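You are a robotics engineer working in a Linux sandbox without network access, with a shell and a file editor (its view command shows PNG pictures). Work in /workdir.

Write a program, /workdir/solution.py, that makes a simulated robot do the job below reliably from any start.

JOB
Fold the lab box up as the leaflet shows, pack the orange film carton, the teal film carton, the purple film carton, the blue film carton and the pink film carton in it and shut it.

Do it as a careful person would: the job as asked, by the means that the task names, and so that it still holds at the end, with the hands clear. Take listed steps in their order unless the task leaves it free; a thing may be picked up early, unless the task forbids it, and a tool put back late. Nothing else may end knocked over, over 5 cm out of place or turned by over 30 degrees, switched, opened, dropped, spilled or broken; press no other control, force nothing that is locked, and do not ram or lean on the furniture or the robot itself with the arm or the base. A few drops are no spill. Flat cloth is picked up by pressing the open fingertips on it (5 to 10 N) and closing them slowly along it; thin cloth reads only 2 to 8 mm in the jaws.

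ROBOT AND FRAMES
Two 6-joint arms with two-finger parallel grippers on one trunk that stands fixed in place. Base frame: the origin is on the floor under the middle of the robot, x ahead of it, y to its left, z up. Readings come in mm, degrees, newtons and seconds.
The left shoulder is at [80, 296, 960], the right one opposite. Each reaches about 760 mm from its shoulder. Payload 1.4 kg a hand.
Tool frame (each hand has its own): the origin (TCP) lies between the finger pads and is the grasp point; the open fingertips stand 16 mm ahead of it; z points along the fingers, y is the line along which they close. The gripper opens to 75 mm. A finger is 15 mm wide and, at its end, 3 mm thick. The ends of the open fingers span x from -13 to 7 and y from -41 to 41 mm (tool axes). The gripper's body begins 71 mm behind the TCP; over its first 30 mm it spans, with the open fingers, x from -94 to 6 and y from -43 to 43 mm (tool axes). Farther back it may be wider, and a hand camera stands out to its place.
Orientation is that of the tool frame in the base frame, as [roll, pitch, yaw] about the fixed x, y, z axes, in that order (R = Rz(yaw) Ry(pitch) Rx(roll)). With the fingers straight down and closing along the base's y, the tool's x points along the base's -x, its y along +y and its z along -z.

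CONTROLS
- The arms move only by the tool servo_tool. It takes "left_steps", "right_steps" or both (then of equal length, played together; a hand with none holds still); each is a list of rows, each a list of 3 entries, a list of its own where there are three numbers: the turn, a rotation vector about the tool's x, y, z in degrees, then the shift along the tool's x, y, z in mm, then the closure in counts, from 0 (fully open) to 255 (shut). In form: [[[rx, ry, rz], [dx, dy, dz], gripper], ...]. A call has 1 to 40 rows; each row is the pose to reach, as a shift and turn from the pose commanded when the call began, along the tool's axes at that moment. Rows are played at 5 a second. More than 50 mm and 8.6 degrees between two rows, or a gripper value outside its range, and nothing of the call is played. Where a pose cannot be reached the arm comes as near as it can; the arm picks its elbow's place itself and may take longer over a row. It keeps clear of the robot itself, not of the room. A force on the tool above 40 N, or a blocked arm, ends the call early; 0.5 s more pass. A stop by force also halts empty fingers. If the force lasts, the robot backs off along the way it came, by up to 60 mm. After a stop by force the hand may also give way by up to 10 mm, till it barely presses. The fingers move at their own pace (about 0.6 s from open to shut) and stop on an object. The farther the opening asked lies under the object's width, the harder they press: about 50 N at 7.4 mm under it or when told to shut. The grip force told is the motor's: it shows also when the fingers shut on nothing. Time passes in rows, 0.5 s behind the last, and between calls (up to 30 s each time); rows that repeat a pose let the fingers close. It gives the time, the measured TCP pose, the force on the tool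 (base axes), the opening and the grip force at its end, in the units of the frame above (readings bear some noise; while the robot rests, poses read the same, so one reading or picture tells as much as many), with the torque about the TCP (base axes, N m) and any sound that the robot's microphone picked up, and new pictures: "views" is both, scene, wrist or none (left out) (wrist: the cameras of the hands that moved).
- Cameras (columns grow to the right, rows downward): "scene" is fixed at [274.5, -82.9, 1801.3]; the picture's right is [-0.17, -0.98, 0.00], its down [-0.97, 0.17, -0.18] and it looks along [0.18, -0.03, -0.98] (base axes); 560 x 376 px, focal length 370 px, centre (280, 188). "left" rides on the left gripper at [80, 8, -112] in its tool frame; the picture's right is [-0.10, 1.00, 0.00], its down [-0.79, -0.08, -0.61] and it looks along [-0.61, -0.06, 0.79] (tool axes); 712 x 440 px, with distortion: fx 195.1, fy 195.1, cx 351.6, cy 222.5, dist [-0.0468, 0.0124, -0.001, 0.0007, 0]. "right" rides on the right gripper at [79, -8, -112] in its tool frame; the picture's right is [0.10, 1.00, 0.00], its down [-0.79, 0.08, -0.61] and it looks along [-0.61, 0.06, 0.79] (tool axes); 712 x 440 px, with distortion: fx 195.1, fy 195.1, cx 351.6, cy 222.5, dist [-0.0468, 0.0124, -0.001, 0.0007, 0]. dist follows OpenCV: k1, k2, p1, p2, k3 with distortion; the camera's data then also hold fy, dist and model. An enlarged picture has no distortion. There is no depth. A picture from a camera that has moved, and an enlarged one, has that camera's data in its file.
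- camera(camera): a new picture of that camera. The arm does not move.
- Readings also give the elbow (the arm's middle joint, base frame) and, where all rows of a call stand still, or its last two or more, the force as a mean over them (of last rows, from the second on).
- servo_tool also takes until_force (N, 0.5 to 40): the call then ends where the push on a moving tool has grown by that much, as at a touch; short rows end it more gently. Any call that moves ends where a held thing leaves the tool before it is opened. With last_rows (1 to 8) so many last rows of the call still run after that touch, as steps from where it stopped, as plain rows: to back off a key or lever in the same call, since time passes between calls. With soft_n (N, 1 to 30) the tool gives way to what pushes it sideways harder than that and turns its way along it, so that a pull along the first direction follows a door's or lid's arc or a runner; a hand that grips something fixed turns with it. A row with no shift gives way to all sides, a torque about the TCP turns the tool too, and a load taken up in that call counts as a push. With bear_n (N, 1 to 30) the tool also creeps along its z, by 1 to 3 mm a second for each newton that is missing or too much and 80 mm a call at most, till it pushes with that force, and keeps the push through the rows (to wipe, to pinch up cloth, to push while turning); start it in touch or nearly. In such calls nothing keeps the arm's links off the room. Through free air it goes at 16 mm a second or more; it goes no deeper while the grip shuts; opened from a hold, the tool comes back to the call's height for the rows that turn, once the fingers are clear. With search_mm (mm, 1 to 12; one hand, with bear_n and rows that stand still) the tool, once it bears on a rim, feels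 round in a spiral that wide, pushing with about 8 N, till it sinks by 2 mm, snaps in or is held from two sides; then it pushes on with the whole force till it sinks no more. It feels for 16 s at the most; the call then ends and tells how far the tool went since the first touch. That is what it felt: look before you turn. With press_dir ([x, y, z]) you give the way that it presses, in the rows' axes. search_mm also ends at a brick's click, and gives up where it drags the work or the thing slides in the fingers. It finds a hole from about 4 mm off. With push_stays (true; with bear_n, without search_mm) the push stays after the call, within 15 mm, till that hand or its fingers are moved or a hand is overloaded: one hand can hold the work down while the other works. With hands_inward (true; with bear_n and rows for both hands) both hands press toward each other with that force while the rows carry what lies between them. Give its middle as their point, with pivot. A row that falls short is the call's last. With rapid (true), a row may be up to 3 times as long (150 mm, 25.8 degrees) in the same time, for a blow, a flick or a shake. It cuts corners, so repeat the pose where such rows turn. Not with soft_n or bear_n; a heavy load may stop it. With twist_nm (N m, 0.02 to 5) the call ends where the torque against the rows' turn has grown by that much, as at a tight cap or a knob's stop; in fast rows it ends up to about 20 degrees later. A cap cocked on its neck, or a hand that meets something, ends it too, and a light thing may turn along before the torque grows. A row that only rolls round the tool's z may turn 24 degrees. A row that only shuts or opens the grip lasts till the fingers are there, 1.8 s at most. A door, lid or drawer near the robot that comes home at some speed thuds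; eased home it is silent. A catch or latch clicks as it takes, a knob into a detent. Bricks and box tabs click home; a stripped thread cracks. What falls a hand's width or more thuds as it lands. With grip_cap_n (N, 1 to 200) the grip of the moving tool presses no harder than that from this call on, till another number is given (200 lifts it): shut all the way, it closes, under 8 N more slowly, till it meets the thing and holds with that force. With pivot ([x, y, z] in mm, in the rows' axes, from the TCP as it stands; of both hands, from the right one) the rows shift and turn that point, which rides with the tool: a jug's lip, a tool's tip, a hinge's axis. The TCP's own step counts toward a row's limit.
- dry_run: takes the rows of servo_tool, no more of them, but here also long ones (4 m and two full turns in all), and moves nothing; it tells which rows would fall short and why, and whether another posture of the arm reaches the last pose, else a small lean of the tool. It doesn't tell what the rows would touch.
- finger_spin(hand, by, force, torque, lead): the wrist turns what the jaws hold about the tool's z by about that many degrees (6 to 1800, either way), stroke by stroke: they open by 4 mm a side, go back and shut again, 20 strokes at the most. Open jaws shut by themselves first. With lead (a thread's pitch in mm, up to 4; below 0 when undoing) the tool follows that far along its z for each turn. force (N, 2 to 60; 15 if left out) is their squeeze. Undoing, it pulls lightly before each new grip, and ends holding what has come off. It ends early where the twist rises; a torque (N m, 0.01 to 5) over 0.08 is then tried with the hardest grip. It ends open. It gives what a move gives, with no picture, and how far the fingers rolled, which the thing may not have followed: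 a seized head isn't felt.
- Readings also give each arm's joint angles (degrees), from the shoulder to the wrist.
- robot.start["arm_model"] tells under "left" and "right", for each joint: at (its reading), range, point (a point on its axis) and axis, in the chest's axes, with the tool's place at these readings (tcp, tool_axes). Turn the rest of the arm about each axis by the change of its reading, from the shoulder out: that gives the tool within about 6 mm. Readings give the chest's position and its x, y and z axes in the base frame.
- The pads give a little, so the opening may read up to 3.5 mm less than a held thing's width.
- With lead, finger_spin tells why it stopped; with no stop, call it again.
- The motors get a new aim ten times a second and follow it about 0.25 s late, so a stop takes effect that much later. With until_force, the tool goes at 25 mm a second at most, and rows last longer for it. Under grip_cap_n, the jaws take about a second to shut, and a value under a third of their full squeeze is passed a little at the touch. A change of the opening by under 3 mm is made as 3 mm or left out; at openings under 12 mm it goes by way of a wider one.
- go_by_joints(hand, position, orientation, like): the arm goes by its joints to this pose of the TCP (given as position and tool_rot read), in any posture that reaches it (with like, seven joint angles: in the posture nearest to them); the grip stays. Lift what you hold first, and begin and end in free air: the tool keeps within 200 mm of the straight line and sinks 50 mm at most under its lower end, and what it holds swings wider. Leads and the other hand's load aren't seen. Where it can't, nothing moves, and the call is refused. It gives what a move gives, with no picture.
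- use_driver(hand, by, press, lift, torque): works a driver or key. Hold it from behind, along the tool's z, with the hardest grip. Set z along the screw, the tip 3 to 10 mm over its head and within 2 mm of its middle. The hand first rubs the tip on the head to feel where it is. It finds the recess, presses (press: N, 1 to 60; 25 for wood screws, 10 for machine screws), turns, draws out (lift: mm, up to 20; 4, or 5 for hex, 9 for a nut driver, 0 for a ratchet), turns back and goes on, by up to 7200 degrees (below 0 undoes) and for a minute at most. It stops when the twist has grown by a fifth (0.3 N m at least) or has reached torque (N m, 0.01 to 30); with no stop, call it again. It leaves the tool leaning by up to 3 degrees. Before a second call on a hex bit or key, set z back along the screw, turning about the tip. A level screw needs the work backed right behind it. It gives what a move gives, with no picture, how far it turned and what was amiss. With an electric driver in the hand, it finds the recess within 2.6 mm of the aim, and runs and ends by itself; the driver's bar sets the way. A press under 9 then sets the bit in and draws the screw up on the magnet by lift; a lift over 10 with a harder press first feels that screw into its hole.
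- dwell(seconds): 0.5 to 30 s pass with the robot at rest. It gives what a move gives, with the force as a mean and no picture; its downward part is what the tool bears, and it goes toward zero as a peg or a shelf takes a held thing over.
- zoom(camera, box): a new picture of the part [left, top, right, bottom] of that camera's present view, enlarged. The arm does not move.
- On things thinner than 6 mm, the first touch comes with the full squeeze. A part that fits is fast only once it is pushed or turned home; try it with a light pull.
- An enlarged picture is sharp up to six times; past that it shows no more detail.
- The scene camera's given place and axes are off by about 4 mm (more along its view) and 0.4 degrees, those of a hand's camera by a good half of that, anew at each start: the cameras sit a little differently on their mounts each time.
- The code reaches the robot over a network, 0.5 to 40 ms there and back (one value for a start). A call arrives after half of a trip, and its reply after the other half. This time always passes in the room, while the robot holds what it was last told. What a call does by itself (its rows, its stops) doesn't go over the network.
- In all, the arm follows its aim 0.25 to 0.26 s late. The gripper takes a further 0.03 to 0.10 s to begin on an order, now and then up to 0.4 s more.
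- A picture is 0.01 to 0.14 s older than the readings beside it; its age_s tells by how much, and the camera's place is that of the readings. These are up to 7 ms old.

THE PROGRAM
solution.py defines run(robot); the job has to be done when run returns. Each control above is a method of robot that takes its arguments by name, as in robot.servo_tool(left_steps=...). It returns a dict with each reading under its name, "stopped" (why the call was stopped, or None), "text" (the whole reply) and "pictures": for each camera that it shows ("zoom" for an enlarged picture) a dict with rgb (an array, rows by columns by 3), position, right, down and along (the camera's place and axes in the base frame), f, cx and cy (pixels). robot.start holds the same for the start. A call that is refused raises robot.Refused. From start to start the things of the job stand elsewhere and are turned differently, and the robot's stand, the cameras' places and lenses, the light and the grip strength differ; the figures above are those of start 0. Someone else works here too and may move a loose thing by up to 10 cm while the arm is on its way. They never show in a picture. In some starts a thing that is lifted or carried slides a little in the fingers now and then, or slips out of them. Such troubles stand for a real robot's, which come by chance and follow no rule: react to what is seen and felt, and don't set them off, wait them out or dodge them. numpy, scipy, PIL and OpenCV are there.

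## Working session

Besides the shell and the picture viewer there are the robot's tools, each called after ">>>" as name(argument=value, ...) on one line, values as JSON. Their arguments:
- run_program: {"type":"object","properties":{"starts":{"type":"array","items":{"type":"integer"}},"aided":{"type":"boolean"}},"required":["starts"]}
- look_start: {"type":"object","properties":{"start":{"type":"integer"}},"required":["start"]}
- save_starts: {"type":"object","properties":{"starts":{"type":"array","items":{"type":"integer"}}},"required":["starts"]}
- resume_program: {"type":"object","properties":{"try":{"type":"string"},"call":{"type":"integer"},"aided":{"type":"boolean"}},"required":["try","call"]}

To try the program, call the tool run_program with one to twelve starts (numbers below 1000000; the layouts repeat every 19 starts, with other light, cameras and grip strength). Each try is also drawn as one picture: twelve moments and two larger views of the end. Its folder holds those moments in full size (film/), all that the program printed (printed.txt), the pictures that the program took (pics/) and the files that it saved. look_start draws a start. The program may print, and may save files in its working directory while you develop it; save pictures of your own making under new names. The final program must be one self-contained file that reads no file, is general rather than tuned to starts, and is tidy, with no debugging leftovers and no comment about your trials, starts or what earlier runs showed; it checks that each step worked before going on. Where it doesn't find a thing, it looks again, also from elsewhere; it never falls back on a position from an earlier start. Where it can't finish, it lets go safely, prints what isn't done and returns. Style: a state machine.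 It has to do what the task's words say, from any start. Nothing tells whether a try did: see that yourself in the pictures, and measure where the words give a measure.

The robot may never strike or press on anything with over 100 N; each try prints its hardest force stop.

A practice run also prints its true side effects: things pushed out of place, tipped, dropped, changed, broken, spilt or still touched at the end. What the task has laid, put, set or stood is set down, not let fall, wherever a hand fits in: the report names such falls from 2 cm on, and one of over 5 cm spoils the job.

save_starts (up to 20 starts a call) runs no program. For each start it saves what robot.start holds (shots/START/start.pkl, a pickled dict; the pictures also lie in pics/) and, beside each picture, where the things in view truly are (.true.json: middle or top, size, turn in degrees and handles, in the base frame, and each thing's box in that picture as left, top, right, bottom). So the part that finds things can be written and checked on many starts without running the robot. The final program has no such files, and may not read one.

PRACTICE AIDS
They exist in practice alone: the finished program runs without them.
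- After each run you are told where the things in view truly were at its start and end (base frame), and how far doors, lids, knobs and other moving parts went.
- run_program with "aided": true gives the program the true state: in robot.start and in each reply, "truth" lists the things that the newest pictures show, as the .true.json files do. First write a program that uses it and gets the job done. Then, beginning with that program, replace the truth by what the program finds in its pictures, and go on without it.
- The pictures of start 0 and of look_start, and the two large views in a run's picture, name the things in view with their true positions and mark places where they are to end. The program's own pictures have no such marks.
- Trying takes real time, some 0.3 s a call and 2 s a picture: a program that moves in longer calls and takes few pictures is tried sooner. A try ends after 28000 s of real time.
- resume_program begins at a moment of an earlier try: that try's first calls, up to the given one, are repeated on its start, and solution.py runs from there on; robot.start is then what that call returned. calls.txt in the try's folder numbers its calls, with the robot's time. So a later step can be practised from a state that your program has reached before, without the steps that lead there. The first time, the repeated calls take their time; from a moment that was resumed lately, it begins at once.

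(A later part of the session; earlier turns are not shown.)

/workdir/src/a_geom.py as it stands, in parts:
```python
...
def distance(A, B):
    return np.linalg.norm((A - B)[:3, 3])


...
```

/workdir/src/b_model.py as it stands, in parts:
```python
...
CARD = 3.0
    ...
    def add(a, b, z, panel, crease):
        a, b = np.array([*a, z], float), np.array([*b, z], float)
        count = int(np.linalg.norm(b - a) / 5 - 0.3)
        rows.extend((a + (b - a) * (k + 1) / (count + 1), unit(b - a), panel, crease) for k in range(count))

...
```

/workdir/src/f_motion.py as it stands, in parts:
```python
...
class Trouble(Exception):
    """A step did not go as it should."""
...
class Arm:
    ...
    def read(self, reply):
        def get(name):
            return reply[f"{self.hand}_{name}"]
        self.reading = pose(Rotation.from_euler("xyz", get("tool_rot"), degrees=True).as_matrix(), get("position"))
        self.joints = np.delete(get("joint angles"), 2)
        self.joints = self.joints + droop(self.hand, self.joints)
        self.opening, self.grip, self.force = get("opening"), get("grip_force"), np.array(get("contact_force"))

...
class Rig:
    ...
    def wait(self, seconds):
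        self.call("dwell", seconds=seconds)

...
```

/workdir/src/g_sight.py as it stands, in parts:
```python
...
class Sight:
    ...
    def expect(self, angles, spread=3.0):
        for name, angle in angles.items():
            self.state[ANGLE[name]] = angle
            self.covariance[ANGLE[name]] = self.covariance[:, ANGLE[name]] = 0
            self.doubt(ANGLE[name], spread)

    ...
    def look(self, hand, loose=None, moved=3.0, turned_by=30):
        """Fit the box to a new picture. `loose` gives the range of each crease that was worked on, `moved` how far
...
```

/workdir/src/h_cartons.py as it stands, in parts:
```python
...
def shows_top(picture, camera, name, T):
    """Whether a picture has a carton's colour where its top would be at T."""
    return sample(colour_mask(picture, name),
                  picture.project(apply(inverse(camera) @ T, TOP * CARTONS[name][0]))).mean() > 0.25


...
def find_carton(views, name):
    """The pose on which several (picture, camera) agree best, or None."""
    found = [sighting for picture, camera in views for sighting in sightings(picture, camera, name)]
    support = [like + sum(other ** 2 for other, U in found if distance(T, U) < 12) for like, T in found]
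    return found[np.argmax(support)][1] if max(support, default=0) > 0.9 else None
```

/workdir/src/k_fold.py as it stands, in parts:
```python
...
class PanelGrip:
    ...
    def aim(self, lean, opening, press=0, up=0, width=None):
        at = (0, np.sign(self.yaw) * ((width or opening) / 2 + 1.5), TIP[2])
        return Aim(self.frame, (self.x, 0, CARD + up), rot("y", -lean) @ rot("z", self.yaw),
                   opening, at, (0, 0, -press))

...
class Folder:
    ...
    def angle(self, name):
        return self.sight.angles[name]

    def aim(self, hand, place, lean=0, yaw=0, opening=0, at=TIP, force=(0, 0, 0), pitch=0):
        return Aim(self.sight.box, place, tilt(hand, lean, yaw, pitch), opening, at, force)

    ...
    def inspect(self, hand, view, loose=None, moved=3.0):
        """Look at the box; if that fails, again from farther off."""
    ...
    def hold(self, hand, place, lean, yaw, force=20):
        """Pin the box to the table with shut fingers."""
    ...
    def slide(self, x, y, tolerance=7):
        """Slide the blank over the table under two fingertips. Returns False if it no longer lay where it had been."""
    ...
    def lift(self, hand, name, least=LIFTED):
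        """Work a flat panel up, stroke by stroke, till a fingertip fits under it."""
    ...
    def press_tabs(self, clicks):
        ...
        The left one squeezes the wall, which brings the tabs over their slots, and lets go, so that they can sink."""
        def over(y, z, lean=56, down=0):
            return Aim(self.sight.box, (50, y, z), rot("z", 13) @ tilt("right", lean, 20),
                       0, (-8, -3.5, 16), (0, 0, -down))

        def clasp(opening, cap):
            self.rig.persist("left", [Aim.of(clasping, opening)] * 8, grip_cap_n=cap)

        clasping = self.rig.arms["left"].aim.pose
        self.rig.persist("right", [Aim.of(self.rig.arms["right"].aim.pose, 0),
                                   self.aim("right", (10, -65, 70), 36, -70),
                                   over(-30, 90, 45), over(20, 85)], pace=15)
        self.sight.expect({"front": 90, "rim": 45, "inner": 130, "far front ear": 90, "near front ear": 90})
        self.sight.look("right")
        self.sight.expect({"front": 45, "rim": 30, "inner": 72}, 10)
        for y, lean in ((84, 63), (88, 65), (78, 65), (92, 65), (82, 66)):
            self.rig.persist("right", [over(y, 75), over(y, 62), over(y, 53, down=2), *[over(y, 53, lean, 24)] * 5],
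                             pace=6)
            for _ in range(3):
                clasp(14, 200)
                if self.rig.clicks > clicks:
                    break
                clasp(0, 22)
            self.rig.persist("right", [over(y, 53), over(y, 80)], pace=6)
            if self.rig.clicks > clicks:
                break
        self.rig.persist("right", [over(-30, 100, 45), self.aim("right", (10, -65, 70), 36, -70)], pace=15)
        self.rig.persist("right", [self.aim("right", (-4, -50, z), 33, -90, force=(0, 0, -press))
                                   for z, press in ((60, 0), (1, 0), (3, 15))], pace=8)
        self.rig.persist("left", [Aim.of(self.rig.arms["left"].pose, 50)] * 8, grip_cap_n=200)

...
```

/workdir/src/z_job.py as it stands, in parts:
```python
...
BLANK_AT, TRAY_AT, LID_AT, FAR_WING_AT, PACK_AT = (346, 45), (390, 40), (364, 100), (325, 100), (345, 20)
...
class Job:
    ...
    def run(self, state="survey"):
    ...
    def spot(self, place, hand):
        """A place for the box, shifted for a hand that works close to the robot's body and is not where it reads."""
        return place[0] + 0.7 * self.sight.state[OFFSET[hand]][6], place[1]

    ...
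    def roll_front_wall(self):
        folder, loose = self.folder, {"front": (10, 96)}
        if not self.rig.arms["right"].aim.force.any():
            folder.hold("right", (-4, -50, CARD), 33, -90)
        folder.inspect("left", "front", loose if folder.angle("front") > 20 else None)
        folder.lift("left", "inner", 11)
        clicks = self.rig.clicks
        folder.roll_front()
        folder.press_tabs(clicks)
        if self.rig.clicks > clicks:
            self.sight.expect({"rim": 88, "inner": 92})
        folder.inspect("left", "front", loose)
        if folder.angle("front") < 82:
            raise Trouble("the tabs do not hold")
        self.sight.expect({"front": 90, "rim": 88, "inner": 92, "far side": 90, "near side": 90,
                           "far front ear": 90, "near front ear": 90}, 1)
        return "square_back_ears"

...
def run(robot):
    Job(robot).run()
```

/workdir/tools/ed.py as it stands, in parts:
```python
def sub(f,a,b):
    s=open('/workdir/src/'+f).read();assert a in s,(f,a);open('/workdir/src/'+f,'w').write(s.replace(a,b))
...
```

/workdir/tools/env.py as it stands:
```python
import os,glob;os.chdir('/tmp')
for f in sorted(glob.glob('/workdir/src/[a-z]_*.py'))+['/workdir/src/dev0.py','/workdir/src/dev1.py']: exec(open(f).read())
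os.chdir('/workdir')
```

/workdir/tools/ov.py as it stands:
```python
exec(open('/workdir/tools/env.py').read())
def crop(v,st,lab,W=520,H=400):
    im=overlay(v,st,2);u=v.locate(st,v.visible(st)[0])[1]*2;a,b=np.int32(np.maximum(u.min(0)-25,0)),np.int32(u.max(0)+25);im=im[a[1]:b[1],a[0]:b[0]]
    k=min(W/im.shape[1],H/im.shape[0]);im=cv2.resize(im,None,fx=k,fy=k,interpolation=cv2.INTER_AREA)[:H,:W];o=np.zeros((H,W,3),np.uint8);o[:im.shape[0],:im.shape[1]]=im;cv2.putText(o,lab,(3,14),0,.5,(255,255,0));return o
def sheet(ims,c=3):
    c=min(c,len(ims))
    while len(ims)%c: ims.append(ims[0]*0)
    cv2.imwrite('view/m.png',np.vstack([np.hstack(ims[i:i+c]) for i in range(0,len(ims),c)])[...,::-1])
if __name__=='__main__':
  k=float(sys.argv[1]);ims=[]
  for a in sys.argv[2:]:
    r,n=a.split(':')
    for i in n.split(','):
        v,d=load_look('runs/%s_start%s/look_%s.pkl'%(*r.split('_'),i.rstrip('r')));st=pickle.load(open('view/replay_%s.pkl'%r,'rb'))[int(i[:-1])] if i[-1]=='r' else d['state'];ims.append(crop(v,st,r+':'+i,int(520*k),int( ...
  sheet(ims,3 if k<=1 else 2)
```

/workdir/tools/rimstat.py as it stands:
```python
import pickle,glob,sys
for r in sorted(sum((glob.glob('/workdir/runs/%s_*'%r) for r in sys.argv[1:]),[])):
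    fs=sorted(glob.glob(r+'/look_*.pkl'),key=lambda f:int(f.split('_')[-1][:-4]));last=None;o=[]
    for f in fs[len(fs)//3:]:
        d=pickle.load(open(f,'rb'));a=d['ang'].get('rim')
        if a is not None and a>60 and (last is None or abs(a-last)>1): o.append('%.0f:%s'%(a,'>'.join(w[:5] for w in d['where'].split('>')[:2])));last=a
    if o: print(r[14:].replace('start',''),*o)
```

```bash
cd /workdir && awk '/# raise_back_wall/,0' runs/136_start233/log.txt | cut -c1-200 | head -50; cat src/m_pack.py
```

```text
# raise_back_wall 721 t=1643
  look 762 l  1.00 157  back 35/?
# pack 762 t=1733
 pick 762 orange l cost 0 [472 284 740 -75]
 -> z6,-3
  look 785 l  1.00 89  NBE 91/84
 pick 785 teal r cost 0 [ 544 -244  740  -75]
 -> z3,-1
  look 801 r  0.86 116  NBE 90/84
  held 802 [5. 0. 0.] [0. 0. 0.] [-5  1  1  0] 1
  look 810 r  0.99 154  FBE 93/85 NBE 90/84
 search orange
 pick 832 purple l cost 0 [544 176 740 -90]
 -> z4,2
  look 847 l  1.00 96  FBE 94/85 NBE 90/84
  put 852 False [306 -13 743 -90] [-19  13  27   0]
  look 855 l  0.99 98  FBE 94/85 NBE 90/84
  put 861 False [304 -15 743 -90] [-25  12  27   0]
  look 864 l  1.00 97  FBE 94/85 NBE 90/84
  put 868 False [305 -15 743 -90] [-29  13  27   0]
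TROUBLE 868 the purple carton does not go in pack>pack>lay_in
 search purple
 pick 904 purple l cost 0 [550 181 740 -91]
 -> z4,2
  look 920 l  1.00 98  FBE 94/85
  put 924 False [306 -13 743 -90] [-20  12  27   1]
  look 927 l  1.00 98  FBE 95/85 NBE 90/84
  put 933 False [306 -14 743 -90] [-26  12  27   1]
  look 936 l  1.00 97  FBE 95/85 NBE 90/84
  put 942 False [305 -14 743 -90] [-32  11  27   0]
TROUBLE 942 the purple carton does not go in pack>pack>lay_in
 search purple
 pick 978 purple l cost 0 [550 183 740 -90]
 -> z4,4
  look 994 l  1.00 95  FBE 95/85 NBE 90/84
  put 998 False [306 -13 743 -90] [-19  11  27   0]
  look 1001 l  0.99 97  FBE 95/85 NBE 91/84
  put 1007 False [306 -14 743 -89] [-25  12  27   0]
  look 1010 l  0.99 97  FBE 95/85 NBE 90/84
  put 1016 False [305 -15 743 -90] [-30  14  27   1]
TROUBLE 1016 the purple carton does not go in pack>pack>lay_in
 search purple
 pick 1052 purple l cost 0 [542 183 740 -89]
 -> z4,0
  look 1068 l  1.00 96  FBE 95/85 NBE 90/84
  put 1072 False [306 -13 743 -90] [-18  11  27   0]
  look 1075 l  1.00 98  FBE 95/85 NBE 90/84
  put 1081 False [307 -13 743 -89] [-22  13  27  -1]
  look 1084 l  0.99 97  FBE 95/85 NBE 90/84
  put 1090 False [304 -15 743 -90] [-25  12  27   0]


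# ---------------------------------------------------------------- handling the cartons

ROBOT_FRONT = np.array([(x, y, z) for x in (130, 166) for y in range(-600, 601, 10) for z in (817, 841, 865)], float)
STEEPEST_PRESS = 42   # the pitch up to which the fingertips touch with their pads
# In the box, in the order of packing: where a carton is lowered, where it is slid to, and its yaw.
PLACES = {LONG: [((-30, -15), (-44, -33), 90), ((30, -15), (44, -33), 90), ((0, -15), (0, -33), 90)],
          SHORT: [((22, 33), (32, 31), 0), ((-38, 33), (-32, 31), 0)]}


def corners_of(name, T):
    return apply(T, CUBE * CARTONS[name][0])


def hand_fits(arm, T, opening, obstacles):
    """Whether the arm reaches a pose, and the hand is clear there of the table and of these points."""
    return (arm.reaches(T) and apply(T, [(112, -24, -100), (112, 24, -100)])[:, 2].min() > TABLE + 16
            and not any_inside(hand_solids(T, opening, True), obstacles))


def tip_height(T, opening):
    """How high the lowest corner of the fingertips is over the table."""
    return apply(T, list(product((7, -8), (-opening / 2 - 2, opening / 2 + 2), TIP[2:])))[:, 2].min() - TABLE


def awkwardness(pitch, lean, along):
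    return abs(pitch) + 3 * abs(lean) + 2 * abs(along)


class Grasp:
    """A way to hold a carton: the tool's pose in the carton's frame."""

    def __init__(self, size, hand, flip, hold, gap):
        pitch, lean, along = hold
        self.kind = hand, flip, hold
        self.hand, self.opening, self.exact = hand, size[1] + gap + abs(lean) / 3, awkwardness(*hold) <= 15
        T = Aim(np.eye(4), (along, 0, 0), rot("z", flip) @ rot("x", lean) @ rot("y", -pitch), 0, (0, 0, 9)).pose
        clearance = 3 if not self.exact else size[2] - (21 if size == LONG else 18)
        self.pose = shift(0, 0, clearance - tip_height(on_table(0, 0) @ T, size[1])) @ T
        self.approach = (size[2] - clearance + 14) / -T[2, 2]
        self.cost = awkwardness(*hold) + 3 * (24 - gap)


HOLDS = [(pitch, lean, along)
         for pitch, lean, along in product((0, 15, 28, 38, -15, -25), (0, 9, -9, 17, -17), (0, 16, -16))
         if awkwardness(pitch, lean, along) <= 55]
GRASPS = {size: sorted((Grasp(size, *choice) for choice in product(HANDS, (0, 180), HOLDS, (24, 12))),
                       key=lambda grasp: grasp.cost)
          for size in (LONG, SHORT)}


class Packer:
    # The left hand's places, yaws and pitches for looking over the table, and for looking behind things.
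    SURVEY = (((340, 100, 1000), 0, 8), ((400, 190, 980), 0, 25), ((420, 60, 930), 0, 25))
    SIDEWAYS = (((300, 220, 935), 70, 0), ((480, 60, 935), 70, 12),
                ((520, 200, 935), 70, 12), ((520, 200, 935), -70, 12))

    def __init__(self, rig, sight):
        self.rig, self.sight = rig, sight
        self.cartons, self.table = {}, None
        self.packed = {}   # for each carton in the box, its entry of PLACES
        self.load = None   # the hand, the carton in it and the carton's pose in the tool's frame
        self.lost, self.handled, self.misses = set(CARTONS), [], []

    def camera_view(self, hand):
        arm = self.rig.arms[hand]
        return self.rig.picture(hand), arm.pose @ arm.mount

    def survey_aims(self, hand, stations=SURVEY):
        return [Aim(np.eye(4), np.multiply(place, (1, SIDE[hand], 1)), tilt(hand, 0, *turn), WIDEST)
                for place, *turn in stations]

    def take_turn(self, hand):
        self.rig.rest(other_hand(hand), self.clear_height())

    def clear_height(self):
        return max(edge_points(self.sight.state)[:, 2].max() - TABLE + 35, 90)

    def search(self, views=()):
        """Find the lost cartons: in these views, else by looking over the table, else from the sides as well."""
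        views = list(views)
        for stations in ((), self.SURVEY, self.SIDEWAYS):
            for hand in HANDS if self.lost and stations else ():
                self.take_turn(hand)
                for aim in self.survey_aims(hand, stations):
                    self.rig.travel(hand, aim, self.clear_height())
                    views.append(self.camera_view(hand))
            for name in [name for name in CARTONS if name in self.lost]:
                T = find_carton(views, name)
                if T is not None:
                    self.cartons[name] = T
                    self.lost.remove(name)
        if self.lost:
            raise Trouble(f"the {min(self.lost)} carton is not to be seen")

    def obstacles(self, name, state=None):
        """Points on all that a hand must not touch while it works on this carton, with the box in that state."""
        state = self.sight.state if state is None else state
        lid = apply(panel_places(state)[PANEL_NAMES.index("lid")],
                    list(product(range(-60, 61, 20), range(-250, -100, 20), [CARD])))
        return np.vstack([ROBOT_FRONT, self.table.obstacles, edge_points(state)[::2], lid,
                          *[apply(T, TOP * CARTONS[other][0]) for other, T in self.cartons.items() if other != name]])

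    def grasps(self, name):
        """All but those that have missed this carton too often."""
        return [grasp for grasp in GRASPS[CARTONS[name][0]] if self.misses.count((name, grasp.kind)) < 3]

    def fits(self, grasp, T, obstacles, opening=None):
        tool = T @ grasp.pose
        return all(hand_fits(self.rig.arms[grasp.hand], U, opening or grasp.opening, obstacles)
                   for U in (tool, shift(0, 0, 30) @ tool, tool @ shift(0, 0, -grasp.approach)))

    def free_spots(self, name, barred, near):
        """Poses on the bare table, outside the barred cells and off the other cartons; the nearest first."""
        others = footprint([corners_of(other, T) for other, T in self.cartons.items() if other != name])
        free, spots = np.uint8(self.table.free & ~barred & ~widened(others, 14)), []
        for yaw in range(-90, 90, 15):
            shape = footprint([corners_of(name, pose(rot("z", yaw)))], np.full(2, -12 * CELL), (25, 25))
            room = cv2.erode(free, np.uint8(shape))[::3, ::3] > 0
            spots += [(x, y, yaw) for x, y, _ in GRID[::3, ::3][room]]
        return [on_table(*spot) for spot in sorted(spots, key=near)]

    def handy(self, name, open_box):
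        """A test of whether a hand could take a carton from a pose into the box, once that is in this state."""
        size, obstacles = CARTONS[name][0], self.obstacles(name, open_box)
        inside = on_table(*open_box[PLACE]) @ pose(rot("z", PLACES[size][0][2]))
        grasps = [grasp for grasp in GRASPS[size] if grasp.exact and grasp.cost < 20
                  and self.rig.arms[grasp.hand].reaches(inside @ grasp.pose)]
        return lambda T: any(self.fits(grasp, T, obstacles) for grasp in grasps)

    def plan_move(self, name, barred, open_box):
        """A grasp, and a free spot that is handy for packing."""
        size, T, obstacles = CARTONS[name][0], self.cartons[name], self.obstacles(name)
        handy = self.handy(name, open_box)
        for grasp in islice((grasp for grasp in self.grasps(name) if self.fits(grasp, T, obstacles)), 8):
            x, y, _ = arm_base(grasp.hand)
            spots = self.free_spots(name, barred | (GRID[..., 1] * SIDE[grasp.hand] < -150),
                                    lambda spot: np.hypot(spot[0] - x, spot[1] - y)
                                    + 0.5 * np.hypot(*(spot[:2] - T[:2, 3])))
            for spot in spots[:400]:
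                if self.fits(grasp, spot, obstacles, size[1] + 12) and handy(spot):
                    return grasp, spot
        return None

    def plan_drag(self, name):
        """For a carton that no grasp reaches: a hand, its pose with the fingertips on the carton's top, and a way
        to drag it. The way runs about along the carton, which would roll if it were dragged sideways."""
        size, T, obstacles = CARTONS[name][0], self.cartons[name], self.obstacles(name)

        def graspable(way):
            return any(self.fits(grasp, shift(*way) @ T, obstacles) for grasp in GRASPS[size])

        if graspable(np.zeros(3)):
            return None
        hand = "left" if T[1, 3] > 0 else "right"
        ahead = unit((T[:3, 3] - arm_base(hand)) * (1, 1, 0))
        yaws = np.degrees(np.arctan2(ahead[1], ahead[0])) + np.array([0, 12, -12, 25, -25, 40, -40])
        turns = [rot("z", yaw) @ rot("y", -pitch)
                 for pitch, yaw in product((20, 32, 38, STEEPEST_PRESS, 45, 47.5, 50), yaws)
                 if pitch <= STEEPEST_PRESS or abs(wrap(yaw - yaw_of(T), 180)) < 72 - size[1]]
        ways = [T[:3, :3] @ rot("z", aside) @ (length, 0, 0) for aside in (0, 17, -17, 35, -35)
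                for length in (100, 70, 45, -45, -70, -100)]
        ways = [way for way in sorted(ways, key=ahead.dot) if self.table.top[footprint([[T[:3, 3] + way]])].any()]
        for way, turn in product([*filter(graspable, ways), *[way for way in ways if way @ ahead < -20]], turns):
            tool = Aim(np.eye(4), apply(T, (0, 0, size[2])), turn, 0, TIP_EDGE).pose
            steps = [shift(*way * s) for s in np.linspace(0, 1, 5)]
            if (all(hand_fits(self.rig.arms[hand], step @ tool, 0, obstacles) for step in steps)
                    and not any_inside(np.array([solid(corners_of(name, step @ T), 3) for step in steps[1:]]),
                                       obstacles - (0, 0, 10))):
                return hand, tool, way
        return None

    def next_place(self, name):
        return next(place for place in PLACES[CARTONS[name][0]] if place not in self.packed.values())

    def place_in_box(self, name):
        *places, yaw = self.packed.get(name) or self.next_place(name)
        return [self.sight.box @ pose(rot("z", yaw), (*place, CARD)) for place in places]

    def plan_packing(self, name):
        """A grasp that also fits into the box, and the half turn that the carton is to get there."""
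        size, obstacles, places = CARTONS[name][0], self.obstacles(name), self.place_in_box(name)
        for grasp, turn in product(self.grasps(name), (pose(), pose(rot("z", 180)))):
            if (grasp.exact and self.fits(grasp, self.cartons[name], obstacles)
                    and self.fits(grasp, shift(0, 0, 25) @ places[0] @ turn, obstacles, size[1])
                    and all(self.rig.arms[grasp.hand].reaches(place @ turn @ grasp.pose, 5) for place in places)):
                return grasp, turn
        return None

    def settle(self, hand, T, opening):
        """Move to a pose, and make up for what the readings then show to be missing."""
        arm, missing = self.rig.arms[hand], np.zeros(3)
        for _ in range(3):
            self.rig.move(hand, Aim.of(shift(*missing) @ T, opening), pace=10)
            error = apply(T, TIP) - apply(arm.pose, TIP)
            if np.linalg.norm(error[:2]) < 1.5:
                break
            missing += 0.8 * error
        return shift(missing[0], missing[1], 0)

    def look_closely(self, hand, name):
        """Measure a carton under the hand anew, and note which others have been moved. Returns whether it was seen."""
        view, found = self.camera_view(hand), False
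        for other, known in self.cartons.items():
            like, T = max((sighting for sighting in sightings(*view, other) if distance(sighting[1], known) < 130),
                          key=lambda sighting: sighting[0], default=(0, known))
            if like > 0.4 if other == name else like > 0.7 and distance(T, known) > 25 and other not in self.packed:
                self.cartons[other] = T if T[:3, 0] @ known[:3, 0] > 0 else T @ pose(rot("z", 180))
                found |= other == name
        return found

    def approach(self, hand, name, tool, opening):
        """Bring a hand near its pose at a carton and look, if need be also from the sides of that place.
        Returns whether the carton still lies about as it did."""
        planned, arm, height = self.cartons[name], self.rig.arms[hand], self.clear_height()
        near = arm.raised(tool @ shift(0, 0, -50), 70)
        self.handled.append(name)
        self.take_turn(hand)
        for T in (near, *[arm.raised(near @ shift(x, y, 0), height) for x, y in ((-50, 0), (0, 55), (0, -55))]):
            self.rig.travel(hand, Aim.of(T, opening if T is near else WIDEST), height)
            if self.look_closely(hand, name):
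                break
        else:
            self.lost.add(name)
            return False
        if T is not near:
            self.rig.travel(hand, Aim.of(near, opening), height)
        return distance(self.cartons[name], planned) < 12 and abs(yaw_of(inverse(planned) @ self.cartons[name])) < 12

    def pull(self, name, hand, tool, way):
        """Drag a carton under shut fingertips. If they slant too much to take it along, they pinch its top instead."""
        def on(s, up, press=0, pull=0, opening=0):
            return Aim.of(shift(*way * s + (0, 0, up)) @ tool, opening, TIP_EDGE, pull * unit(way) - (0, 0, press))

        planned, rig = self.cartons[name], self.rig
        if not self.approach(hand, name, tool, WIDEST):
            return
        tool = shift(*(self.cartons[name] - planned)[:3, 3]) @ tool
        tool = self.settle(hand, on(0, 15).pose, 0) @ tool
        self.lost.add(name)
        rig.move(hand, on(0, -3), on(0, -3, 2), pace=4)
        if -tool[2, 2] > np.cos(np.radians(STEEPEST_PRESS + 1)):
            rig.move(hand, on(0, -3, 4), on(0.1, -3, 4, 2), on(1, -3, 4, 2), on(1, 0), on(1, 20), pace=4)
        else:
            top = tip_height(rig.arms[hand].pose, 0) - CARTONS[name][0][2]
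            rig.move(hand, on(0, top + 8), *[on(0, top + 8, opening=WIDEST)] * 4,
                     on(0, top - 15, opening=WIDEST), pace=4)
            rig.set_jaws(hand, 0, rows=10, grip_cap_n=8)
            with suppress(Trouble):
                rig.move(hand, on(1, top - 12), pace=4)
            rig.set_jaws(hand, WIDEST, grip_cap_n=200)
        self.lost.remove(name)
        self.cartons[name] = shift(*way) @ self.cartons[name]
        self.approach(hand, name, on(1, 0).pose, WIDEST)

    def pick(self, name, grasp):
        """Take a carton up. Returns False if it no longer lies as planned."""
        hand, arm = grasp.hand, self.rig.arms[grasp.hand]
        self.misses.append((name, grasp.kind))
        if not self.approach(hand, name, self.cartons[name] @ grasp.pose, grasp.opening):
            return False
        tool = self.cartons[name] @ grasp.pose
        tool = self.settle(hand, tool @ shift(0, 0, -grasp.approach), grasp.opening) @ tool
        self.rig.move(hand, *[Aim.of(shift(0, 0, -down) @ tool, grasp.opening)
                              for down in (0, *[tip_height(tool, grasp.opening) + 12] * 2)], pace=6)
        table = tip_height(arm.pose, grasp.opening) + 1   # where the readings put the table under the fingertips
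        if table > 14:
            return False
        self.rig.move(hand, Aim.of(shift(0, 0, table) @ tool, grasp.opening), pace=4)
        self.rig.set_jaws(hand, 0, rows=8, grip_cap_n=8)
        width = CARTONS[name][0][1]
        if not width - 5 < arm.opening < width + 9:
            self.rig.set_jaws(hand, grasp.opening, grip_cap_n=200)
            return False
        held = inverse(shift(0, 0, arm.pose[2, 3] - arm.aim.pose[2, 3]) @ grasp.pose)
        self.load, self.misses = (hand, name, held), []
        self.rig.move(hand, Aim.of(shift(0, 0, 30) @ arm.aim.pose, 0), Aim.of(arm.raised(arm.aim.pose, 70), 0), pace=10)
        self.in_hand(hand, name, held)
        return True

    def in_hand(self, hand, name, held):
        """Measure how far a carton has slid across the fingers, or out of them."""
        arm, picture = self.rig.arms[hand], self.rig.picture(hand)
        if arm.opening < 15:
            raise Trouble(f"the {name} carton slipped out")
        for _, shapes in colour_patches(picture, name)[-1:]:
            like, (slid, sunk) = fit_carton(picture, arm.mount, name, shapes, lambda p: held @ shift(p[0], 0, -p[1]),
                                            [(0.1, 0.1), (0.1, 15)])
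            if like > 0.55 and sunk > -8:
                return held @ shift(slid, 0, 3 - sunk if sunk > 11 else 0)
        return held

    def put(self, hand, name, held, lowered, final):
        """Lower a held carton, slide it to its final pose and let go. Returns False if it comes down on something."""
        arm, tool = self.rig.arms[hand], inverse(held)
        lead = self.settle(hand, shift(0, 0, 52 if lowered is not final else 30) @ lowered @ tool, 0)
        self.rig.move(hand, Aim.of(lead @ shift(0, 0, 4) @ lowered @ tool, 0), pace=6)
        if arm.pose[2, 3] - arm.aim.pose[2, 3] > 10:
            return False
        self.rig.move(hand, *[Aim.of(lead @ shift(0, 0, up) @ final @ tool, 0) for up in (3, -4, -4)], pace=4)
        self.load, self.cartons[name] = None, final
        self.rig.set_jaws(hand, arm.opening + 7, grip_cap_n=200)
        self.rig.move(hand, Aim.of(shift(0, 0, 35) @ arm.aim.pose, arm.aim.opening), pace=7)
        return True

    def lay_down(self, spot):
        hand, name, held = self.load
        self.rig.travel(hand, Aim.of(self.rig.arms[hand].raised(spot @ inverse(held), 70), 0), self.clear_height())
        if not self.put(hand, name, self.in_hand(hand, name, held), spot, spot):
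            raise Trouble(f"the {name} carton came down on something")

    def unload(self):
        """After trouble: lay a carton that is still held back where it lay, or note that it is lost."""
        if self.load:
            hand, name, _ = self.load
            arm = self.rig.arms[hand]
            self.lost.add(name)
            try:
                self.rig.set_jaws(hand, 0, rows=8)
                if arm.opening > 20:
                    self.lay_down(self.cartons[name])
            finally:
                self.load = None

    def move(self, name, barred, open_box):
        """Try to lay a carton where it is handy, off the barred cells. Returns False if there is no way to."""
        plan = self.plan_move(name, barred, open_box)
        if plan and self.pick(name, plan[0]):
            self.lay_down(plan[1])
        return bool(plan)

    def pack(self, name):
        """Try to pack a carton. Returns False if there is no way to."""
        plan = self.plan_packing(name)
        if plan and self.pick(name, plan[0]):
            self.lay_in(plan[1])
        return bool(plan)

    def drag(self, name):
        """Try to drag a carton nearer. Returns False if there is no way to, or no need."""
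        plan = self.plan_drag(name)
        if plan:
            self.pull(name, *plan)
        return bool(plan)

    def lay_in(self, turn):
        hand, name, held = self.load
        for frontward in (0, 5, 9):
            over = self.rig.arms[hand].raised(self.place_in_box(name)[0] @ turn @ inverse(held), 90)
            self.rig.travel(hand, Aim.of(over, 0), self.clear_height())
            self.sight.look(hand)
            held, (lowered, final) = self.in_hand(hand, name, held), self.place_in_box(name)
            if self.put(hand, name, held, shift(0, frontward, 0) @ lowered @ turn, final @ turn):
                self.packed[name] = self.next_place(name)
                return self.check_box(hand)
        raise Trouble(f"the {name} carton does not go in")

    def check_box(self, hand):
        """Look into the box. A carton that is not in its place there counts as lost."""
        self.rig.move(hand, Aim.of(self.rig.arms[hand].raised(self.rig.arms[hand].aim.pose, 100), WIDEST))
        view = self.sight.look(hand)
        for name in list(self.packed) if view else ():
            self.cartons[name] = self.place_in_box(name)[1]
            if not shows_top(view.picture, view.camera(self.sight.state), name, self.cartons[name]):
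                del self.packed[name]
                self.lost.add(name)
```

```bash
cd /workdir && python3 tools/rimstat.py 136 | cut -c1-200; cat src/b_model.py | head -70
```

```text
136_226 82:roll_>inspe 80:creas>carry 78:creas>carry 76:raise>carry 90:raise>set_c
136_227 93:roll_>press 81:roll_>inspe 92:raise>set_c
136_228 83:roll_>inspe 81:creas>carry 79:creas>carry 78:raise>carry 90:raise>set_c
136_229 85:roll_>inspe 82:creas>carry 81:creas>carry 79:raise>carry 91:raise>set_c
136_230 84:roll_>inspe 82:creas>carry 80:creas>carry 79:raise>carry
136_231 85:roll_>inspe 83:creas>carry 81:creas>carry 79:raise>carry 91:raise>set_c
136_232 95:roll_>press 85:roll_>inspe 94:raise>set_c
136_233 81:roll_>inspe 78:creas>carry 76:creas>carry 74:raise>carry
136_234 87:roll_>press 86:roll_>inspe 84:raise>carry 95:raise>set_c
136_236 84:roll_>inspe 82:creas>carry 80:creas>carry 79:raise>carry 92:raise>set_c
136_237 84:roll_>inspe 83:creas>carry 81:creas>carry 79:raise>carry 92:raise>set_c


# ---------------------------------------------------------------- the box
# Box frame: origin on the table under the middle of the floor panel, y towards the front wall,
# z up. "far" is the +x side, "near" the -x side. Outlines are those of the flat blank.

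CARD = 3.0
SIDE_X, EAR_Y = 81.5, 73.2   # where the creases of the sides and of the ears run


def mirrored(points):
    return [(-x, y) for x, y in points[::-1]]


def symmetric(points):
    return points + mirrored(points)


def build_panels():
    """name: (parent, point on the crease, crease direction, outline)"""
    inner = [(78, 131.6), (75.3, 176.8), (62.7, 176.8), (59.6, 179.8), (29.4, 179.8), (26.7, 176.8)]
    panels = {
        "floor": (None, (0, 0), (1, 0), symmetric([(81.5, -76.5), (81.5, 76.5)])),
        "front": ("floor", (0, 76.5), (1, 0), symmetric([(82.7, 76.5), (82.7, 124.6)])),
        "rim": ("front", (0, 124.6), (1, 0), symmetric([(78.3, 124.6), (78, 131.6)])),
        "inner": ("rim", (0, 131.6), (1, 0), symmetric(inner)),
        "back": ("floor", (0, -76.5), (-1, 0), symmetric([(81.3, -124.3), (81.3, -76.5)])),
        "lid": ("back", (0, -124.3), (-1, 0), symmetric([(77.3, -267.6), (77.3, -124.3)])),
        "flap": ("lid", (0, -267.6), (-1, 0), symmetric([(59.8, -306.7), (71.6, -267.6)])),
    }
    side = [(81.5, -73.2), (129.2, -73.2), (129.2, 73.2), (81.5, 73.2)]
    front_ear = [(85, 73.2), (127.1, 73.2), (127.1, 113), (117, 132.5), (85, 132.5)]
    back_ear = [(85, -128.1), (117, -128.1), (127.1, -108.6), (127.1, -73.2), (85, -73.2)]
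    wing = [(77.3, -260.3), (116.4, -244.5), (116.4, -174.8), (108.7, -159), (101, -147),
            (91.2, -136.7), (85, -132.5), (77.3, -131)]
    for name, s in (("far", 1), ("near", -1)):
        for part, parent, point, axis, outline in (
                ("side", "floor", (s * SIDE_X, 0), (0, -s), side),
                ("front ear", name + " side", (0, EAR_Y), (1, 0), front_ear),
                ("back ear", name + " side", (0, -EAR_Y), (-1, 0), back_ear),
                ("wing", "lid", (s * 77.3, 0), (0, -s), wing)):
            panels[f"{name} {part}"] = (parent, point, axis, outline if s > 0 else mirrored(outline))
    return panels


PANELS = build_panels()
SLOTS = [[(x, 67.5), (x, 72.2), (x + 36.5, 72.2), (x + 36.5, 67.5)] for x in (-63, 26.5)]


def panel_poses(angles):
    """For each panel, the map from the flat blank to the box folded by these crease angles."""
    poses = {None: np.eye(4)}
    for name, (parent, point, axis, _) in PANELS.items():
        R, p = turned(np.array([*axis, 0]) * angles.get(name, 0.0)), np.array([*point, CARD / 2])
        poses[name] = poses[parent] @ pose(R, p - R @ p)
    return poses


def outline_edges():
    """Samples along the edges of all panels: point, direction, panel, and the crease it lies on (-1 if cut)."""
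    rows = []

    def add(a, b, z, panel, crease):
        a, b = np.array([*a, z], float), np.array([*b, z], float)
        count = int(np.linalg.norm(b - a) / 5 - 0.3)
        rows.extend((a + (b - a) * (k + 1) / (count + 1), unit(b - a), panel, crease) for k in range(count))

    for panel, (name, (_, _, _, outline)) in enumerate(PANELS.items()):
        for i, (a, b) in enumerate(zip(outline, outline[1:] + outline[:1])):
            creases = [k for k, (other, (parent, point, axis, _)) in enumerate(PANELS.items())
```

```bash
cd /workdir && python3 tools/ov.py 1.4 136_233:810,785; cat src/h_cartons.py
```

```text
# ---------------------------------------------------------------- finding the cartons

LONG, SHORT = (75.0, 28.0, 28.0), (58.0, 37.0, 37.0)
# name: size, hue, tolerance of the hue, least saturation
CARTONS = {"orange": (LONG, 17, 10, 0.5), "teal": (LONG, 180, 22, 0.3), "purple": (LONG, 272, 26, 0.28),
           "blue": (SHORT, 222, 14, 0.42), "pink": (SHORT, 336, 22, 0.29)}
CUBE = np.array([(x, y, z) for x in (-0.5, 0.5) for y in (-0.5, 0.5) for z in (0, 1)])
TOP = np.array(list(product(np.linspace(-0.5, 0.5, 13), np.linspace(-0.5, 0.5, 6), [1])))
COMPASS = np.array([rot("z", angle)[:2, 0] for angle in range(0, 360, 10)])


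def colour_mask(picture, name, leniency=1):
    _, hue, tolerance, saturation = CARTONS[name]
    hsv = cv2.cvtColor(cv2.GaussianBlur(picture.rgb, (0, 0), 0.8), cv2.COLOR_RGB2HSV)
    return np.uint8((np.abs(wrap(hsv[..., 0] - hue)) < tolerance * leniency) & (hsv[..., 1] > saturation / leniency)
                    & (hsv[..., 1] * hsv[..., 2] > 5 / leniency))


def shows_top(picture, camera, name, T):
    """Whether a picture has a carton's colour where its top would be at T."""
    return sample(colour_mask(picture, name),
                  picture.project(apply(inverse(camera) @ T, TOP * CARTONS[name][0]))).mean() > 0.25


def outlines(mask):
    """The outlines of the largest patches, the smallest first."""
    mask = cv2.morphologyEx(cv2.morphologyEx(mask, cv2.MORPH_CLOSE, np.ones((3, 3))), cv2.MORPH_OPEN, np.ones((3, 3)))
    contours = sorted(cv2.findContours(mask, cv2.RETR_EXTERNAL, cv2.CHAIN_APPROX_NONE)[0], key=cv2.contourArea)
    return [contour[:, 0] for contour in contours[-3:] if cv2.contourArea(contour) > 50]


def colour_patches(picture, name):
    """For the largest patches of a carton's colour: the middle, and shapes, each of which tells how far the patch
    reaches all round the compass. As a carton tints the shadows beside it and pales in glare, the first shape is
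    followed by some without the patch's dull parts and one with the pale parts next to it."""
    mask, patches = colour_mask(picture, name), []
    chroma = np.ptp(cv2.GaussianBlur(picture.rgb, (0, 0), 0.8), axis=2)
    pale = outlines(colour_mask(picture, name, 1.6))
    for outline in outlines(mask):
        patch = cv2.fillPoly(np.zeros_like(mask), [outline], 1) & mask
        cores = [outlines(patch & (chroma > share * np.percentile(chroma[patch > 0], 90))) for share in (0.25, 0.4)]
        around = [part for part in pale if cv2.pointPolygonTest(part, outline[0].tolist(), False) >= 0]
        plain, *others = [(np.vstack(parts) @ COMPASS.T).max(0) + 0.8 for parts in ([outline], *cores, around) if parts]
        patches.append((outline.mean(0), [plain] + [shape for shape in others if np.abs(shape - plain).max() > 2]))
    return patches


def overhang(picture, camera, name, T, reaches):
    """By how many pixels a carton at T would stand out beyond a patch."""
    corners = picture.project(apply(inverse(camera) @ T, CUBE * CARTONS[name][0]))
    return (corners @ COMPASS.T).max(0) - reaches


def likeness(excess, reaches):
    """From 0 to 1. A carton may be partly hidden or in glare, but it cannot be smaller than its patch."""
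    tolerance = 0.8 + 0.05 * reaches.mean()
    return np.exp(-(excess / tolerance) ** 2).mean() * np.exp(-(min(excess.min(), 0) / (3 * tolerance)) ** 2)


def fit_carton(picture, camera, name, shapes, placed, guesses, stiffness=0.0):
    """Likeness and numbers of the best pose placed(numbers). The stiffness draws the numbers to zero."""
    def fit_to(reaches):
        def misfit(numbers):
            excess = overhang(picture, camera, name, placed(numbers), reaches)
            return np.r_[np.where(excess < 0, excess, np.sqrt(np.log1p(excess ** 2))), numbers * stiffness]

        best = min((least_squares(misfit, guess, max_nfev=25, ftol=1e-3) for guess in guesses),
                   key=lambda fit: fit.cost).x
        return likeness(overhang(picture, camera, name, placed(best), reaches), reaches), best

    plain = fit_to(shapes[0])
    others = map(fit_to, shapes[1:] if plain[0] < 0.75 else ())
    return max((fit for fit in others if fit[0] > max(plain[0] + 0.15, 0.55)), key=lambda fit: fit[0], default=plain)


def sightings(picture, camera, name):
    """Likeness and pose for each patch, taken as that carton on the table. The camera's height may be a little off."""
    found = []
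    for middle, shapes in colour_patches(picture, name):
        ray = camera[:3, :3] @ picture.rays(middle)[0]
        way = (TABLE + CARTONS[name][0][2] / 2 - camera[2, 3]) / min(ray[2], -0.01)
        x, y, _ = camera[:3, 3] + way * ray
        if way < 650:
            like, numbers = fit_carton(picture, camera, name, shapes, lambda p: shift(0, 0, p[3]) @ on_table(*p[:3]),
                                       [(x, y, yaw, 0.1) for yaw in range(-80, 90, 30)], (0, 0, 0, 0.3))
            found.append((like, on_table(*numbers[:3])))
    return found


def find_carton(views, name):
    """The pose on which several (picture, camera) agree best, or None."""
    found = [sighting for picture, camera in views for sighting in sightings(picture, camera, name)]
    support = [like + sum(other ** 2 for other, U in found if distance(T, U) < 12) for like, T in found]
    return found[np.argmax(support)][1] if max(support, default=0) > 0.9 else None
```

View /workdir/view/m.png

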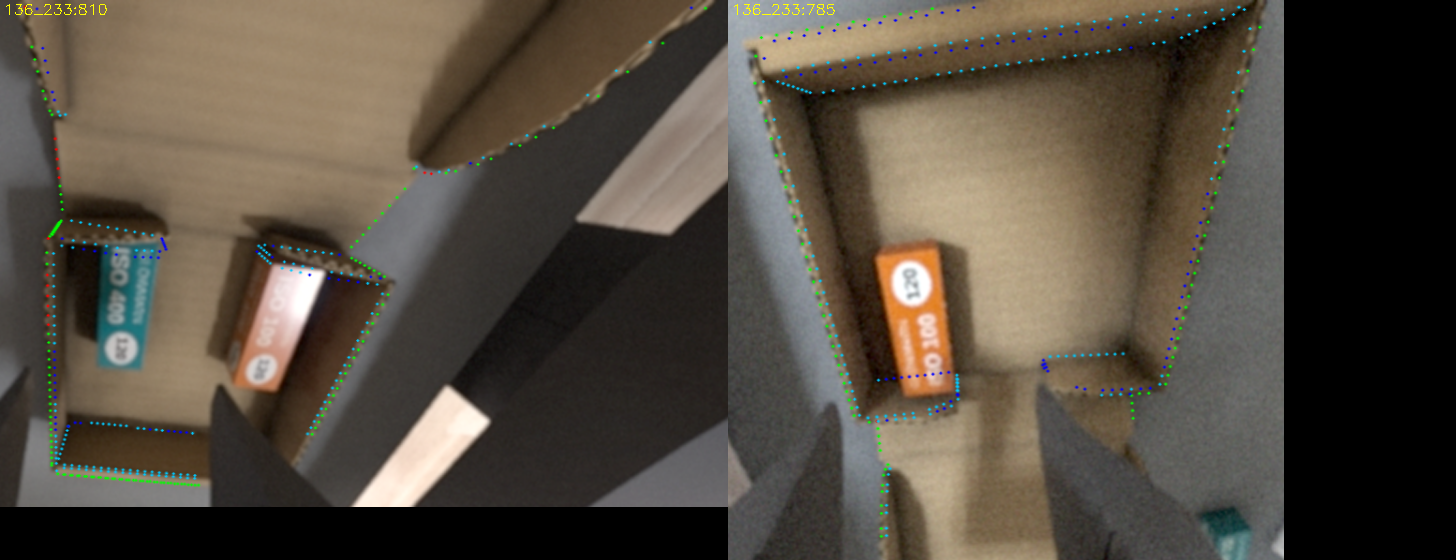

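```bash
cd /workdir && python3 tools/ov.py 0.9 136_235:430,479,482,491,496,519; grep -h "^END" runs/136_start2{26,27,30,32,33}/log.txt
```

```text
END 880 t=1954 front 89 rim 90 inner 90 FFE 90 NFE 90 FS 89 NS 90 back 88 FBE 90 flap 86 NW 90 lid 94 NBE 90 FW 91
END 891 t=1987 NFE 90 inner 87 rim 92 front 89 NS 90 FFE 90 flap 84 FS 90 NBE 89 lid 95 FW 88 NW 89 back 88 FBE 89
END 904 t=1957 flap 85 lid 94 NFE 90 inner 100 NW 88 NBE 90 back 88 FW 91 rim 79 front 90 NS 90 FFE 90 FS 89 FBE 90
END 906 t=1988 front 89 rim 94 FS 90 FFE 90 inner 85 NS 90 NFE 90 back 88 FBE 90 flap 85 NBE 89 lid 95 FW 88 NW 90
END 1113 t=2205 front 90 NS 89 rim 74 NFE 90 inner 104 flap 64 NW 89 FS 89 FW 88 FFE 90 back 36 FBE 85 NBE 84
```

View /workdir/view/m.png

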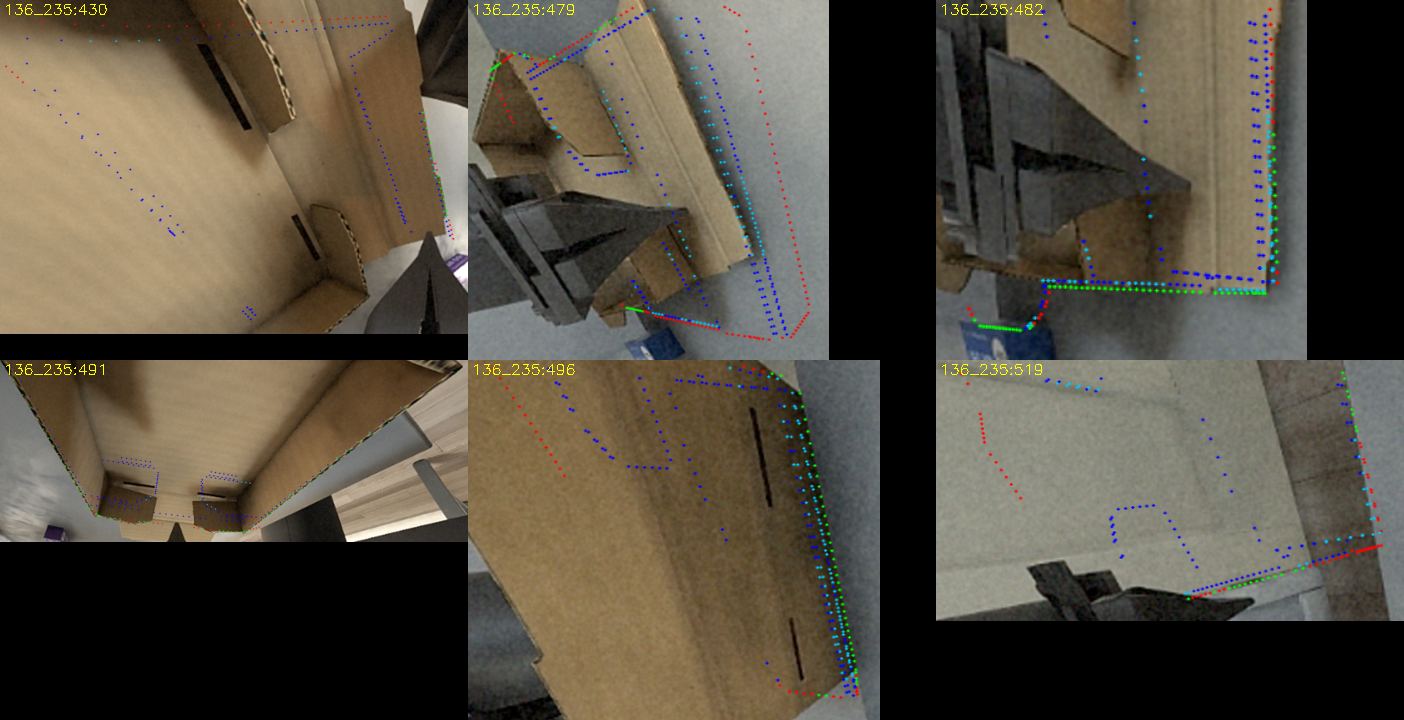

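```bash
cd /workdir && cat > /tmp/e.py <<'E'
exec(open('/workdir/tools/ed.py').read())
sub('z_job.py','''        folder, loose = self.folder, {"front": (10, 96)}
        if not self.rig.arms["right"].aim.force.any():
            folder.hold("right", (-4, -50, CARD), 33, -90)
        folder.inspect("left", "front", loose if folder.angle("front") > 20 else None)
        folder.lift("left", "inner", 11)
''','''        """The right hand still pins the box down, unless a stop has ended that."""
        folder, loose = self.folder, {"front": (10, 96)}
        flat = folder.angle("front") < 20
        folder.inspect("left", "front", None if flat else loose)
        folder.lift("left", "inner", 11)
        if not self.rig.arms["right"].aim.force.any():
            if flat:
                folder.slide(*self.spot(TRAY_AT, "left"), tolerance=15)
            folder.hold("right", (-4, -50, CARD), 33, -90)
            folder.inspect("left", "front")
''')
sub('k_fold.py','''        self.sight.look("right")
        self.sight.expect({"front": 45, "rim": 30, "inner": 72}, 10)
''','''        if not self.sight.look("right") or distance(self.sight.box, box) > 20:
            self.sight.expect({"front": 0, "rim": 0, "inner": 20}, 5)
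            raise Trouble("the box has slid off")
        self.sight.expect({"front": 45, "rim": 30, "inner": 72}, 10)
''')
sub('k_fold.py','''        clasping = self.rig.arms["left"].aim.pose
''','''        box, clasping = self.sight.box, self.rig.arms["left"].aim.pose
''')
sub('k_fold.py','''                if self.rig.clicks > clicks:
                    break
                clasp(0, 22)
''','''                if self.rig.clicks > clicks:
                    self.rig.wait(15)
                    break
                clasp(0, 22)
''')
sub('m_pack.py','''                T = find_carton(views, name)
                if T is not None:
                    self.cartons[name] = T
''','''                in_place = name in self.packed and any(shows_top(*view, name, self.cartons[name]) for view in views)
                T = self.cartons[name] if in_place else find_carton(views, name)
                if T is not None:
                    if name in self.packed and distance(T, self.cartons[name]) > 20:
                        del self.packed[name]
                    self.cartons[name] = T
''')
sub('m_pack.py','''                del self.packed[name]
                self.lost.add(name)
''','''                self.lost.add(name)
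''')
sub('m_pack.py','A carton that is not in its place there counts as lost.','A carton that is not seen in its place there is to be sought.')
E
python3 /tmp/e.py && grep -n "def distance" -A3 src/a_geom.py && cat > src/x2.py <<'E'
def go(tag):
    JOB.run(tag)
E
./mk 'STOP="crease_lid";FROM="136_start235@388";FATAL=False;PICKS=40'; grep -n "^# roll" runs/136_start235/log.txt; sed -n 385,392p runs/136_start235/calls.txt | cut -c1-100
```

```text
50:def distance(A, B):
51-    return np.linalg.norm((A - B)[:3, 3])
52-
53-
47:# roll_front_wall 388 t=825
385 818.2 s servo_tool
386 825.0 s servo_tool
387 825.7 s go_by_joints
388 825.7 s camera
389 829.6 s servo_tool
390 830.3 s go_by_joints
391 830.3 s camera
392 832.7 s servo_tool
```

>>> resume_program(try="136_start235", call=388, aided=true)

```text
start 235: the program ran to its end; ended at 1061 s after 88 calls; force stops 0; side effects: lab box roll is still touched; picture: runs/137_start235/film.png
truly, at the start (base frame, mm): lab box middle [327.0, 110.0, 741.0], turned -168.0 degrees; orange film carton middle [584.0, 394.0, 754.0], turned 154.0 degrees; lab box inside top [327.0, 109.0, 743.0], turned -168.0 degrees; teal film carton middle [626.0, 60.0, 754.0], turned -79.0 degrees; purple film carton middle [541.0, 175.0, 754.0], turned 90.0 degrees; blue film carton middle [546.0, 17.0, 758.0], turned -84.0 degrees; pink film carton middle [519.0, 98.0, 758.0], turned 169.0 degrees; lab box front wall middle [305.0, 209.0, 741.0], turned to -0.0 degrees (shut 90.0, open 0.0); lab box wall top middle [299.0, 236.0, 741.0], turned to -0.0 degrees (shut 90.0, open 0.0); lab box inner wall middle [293.0, 262.0, 741.0], turned to 0.0 degrees (shut 90.0, open 0.0); lab box left front ear middle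 [408.0, 233.0, 741.0], turned to -0.0 degrees (shut 90.0, open 0.0); lab box right front ear middle [202.0, 188.0, 741.0], turned to -0.0 degrees (shut 90.0, open 0.0); lab box left side middle [430.0, 133.0, 741.0], turned to 0.0 degrees (shut 90.0, open 0.0); lab box right side middle [223.0, 88.0, 741.0], turned to 0.0 degrees (shut 90.0, open 0.0); lab box back wall middle [348.0, 12.0, 741.0], turned to -0.0 degrees (shut 90.0, open 0.0); lab box left back ear middle [451.0, 35.0, 741.0], turned to 0.0 degrees (shut 90.0, open 0.0)
truly, at the end (base frame, mm): lab box middle [390.0, 34.0, 741.0], turned -179.0 degrees; orange film carton middle [355.0, 417.0, 754.0], turned 90.0 degrees; lab box inside top [390.0, 32.0, 743.0], turned -179.0 degrees; teal film carton middle [452.0, 310.0, 754.0], turned -91.0 degrees; purple film carton middle [541.0, 175.0, 754.0], turned 90.0 degrees; blue film carton middle [545.0, -172.0, 758.0], turned 105.0 degrees; pink film carton middle [296.0, 412.0, 758.0], turned 104.0 degrees; lab box wall top middle [389.0, 107.0, 790.0], turned to 84.7 degrees (shut 90.0, open 0.0); lab box front wall middle [389.0, 110.0, 766.0], turned to 90.5 degrees (shut 90.0, open 0.0); lab box inner wall middle [389.0, 103.0, 766.0], turned to 94.4 degrees (shut 90.0, open 0.0); lab box right front ear middle [336.0, 106.0, 766.0], turned to 90.0 degrees (shut 90.0, open 0.0); lab box left front ear middle [442.0, 108.0, 766.0], turned to 90.0 degrees (shut 90.0, open 0.0); lab box right back ear middle [337.0, -38.0, 766.0], turned to 94.1 degrees (shut 90.0, open 0.0); lab box left back ear middle [446.0, -37.0, 766.0], turned to 91.9 degrees (shut 90.0, open 0.0); lab box back wall middle [392.0, -67.0, 741.0], turned to -0.0 degrees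 (shut 90.0, open 0.0); lab box right side middle [308.0, 32.0, 766.0], turned to 89.0 degrees (shut 90.0, open 0.0)
truly, parts that move: lab box front wall turns from 90 (shut) to 0 (open) degrees: -0 at the start, -0.1 to 90.5 on the way, 90.5 at the end; lab box wall top turns from 90 (shut) to 0 (open) degrees: -0 at the start, -0.4 to 85.7 on the way, 84.7 at the end; lab box inner wall turns from 90 (shut) to 0 (open) degrees: 0 at the start, 0 to 124.6 on the way, 94.4 at the end; lab box left front ear turns from 90 (shut) to 0 (open) degrees: -0 at the start, -27.3 to 139.4 on the way, 90 at the end; lab box right front ear turns from 90 (shut) to 0 (open) degrees: -0 at the start, -26.9 to 142.5 on the way, 90 at the end; lab box left side turns from 90 (shut) to 0 (open) degrees: 0 at the start, 0 to 145.9 on the way, 89 at the end; lab box right side turns from 90 (shut) to 0 (open) degrees: 0 at the start, 0 to 145.8 on the way, 89 at the end; lab box back wall turns from 90 (shut) to 0 (open) degrees: -0 at the start, -0 to 0.1 on the way, -0 at the end
```

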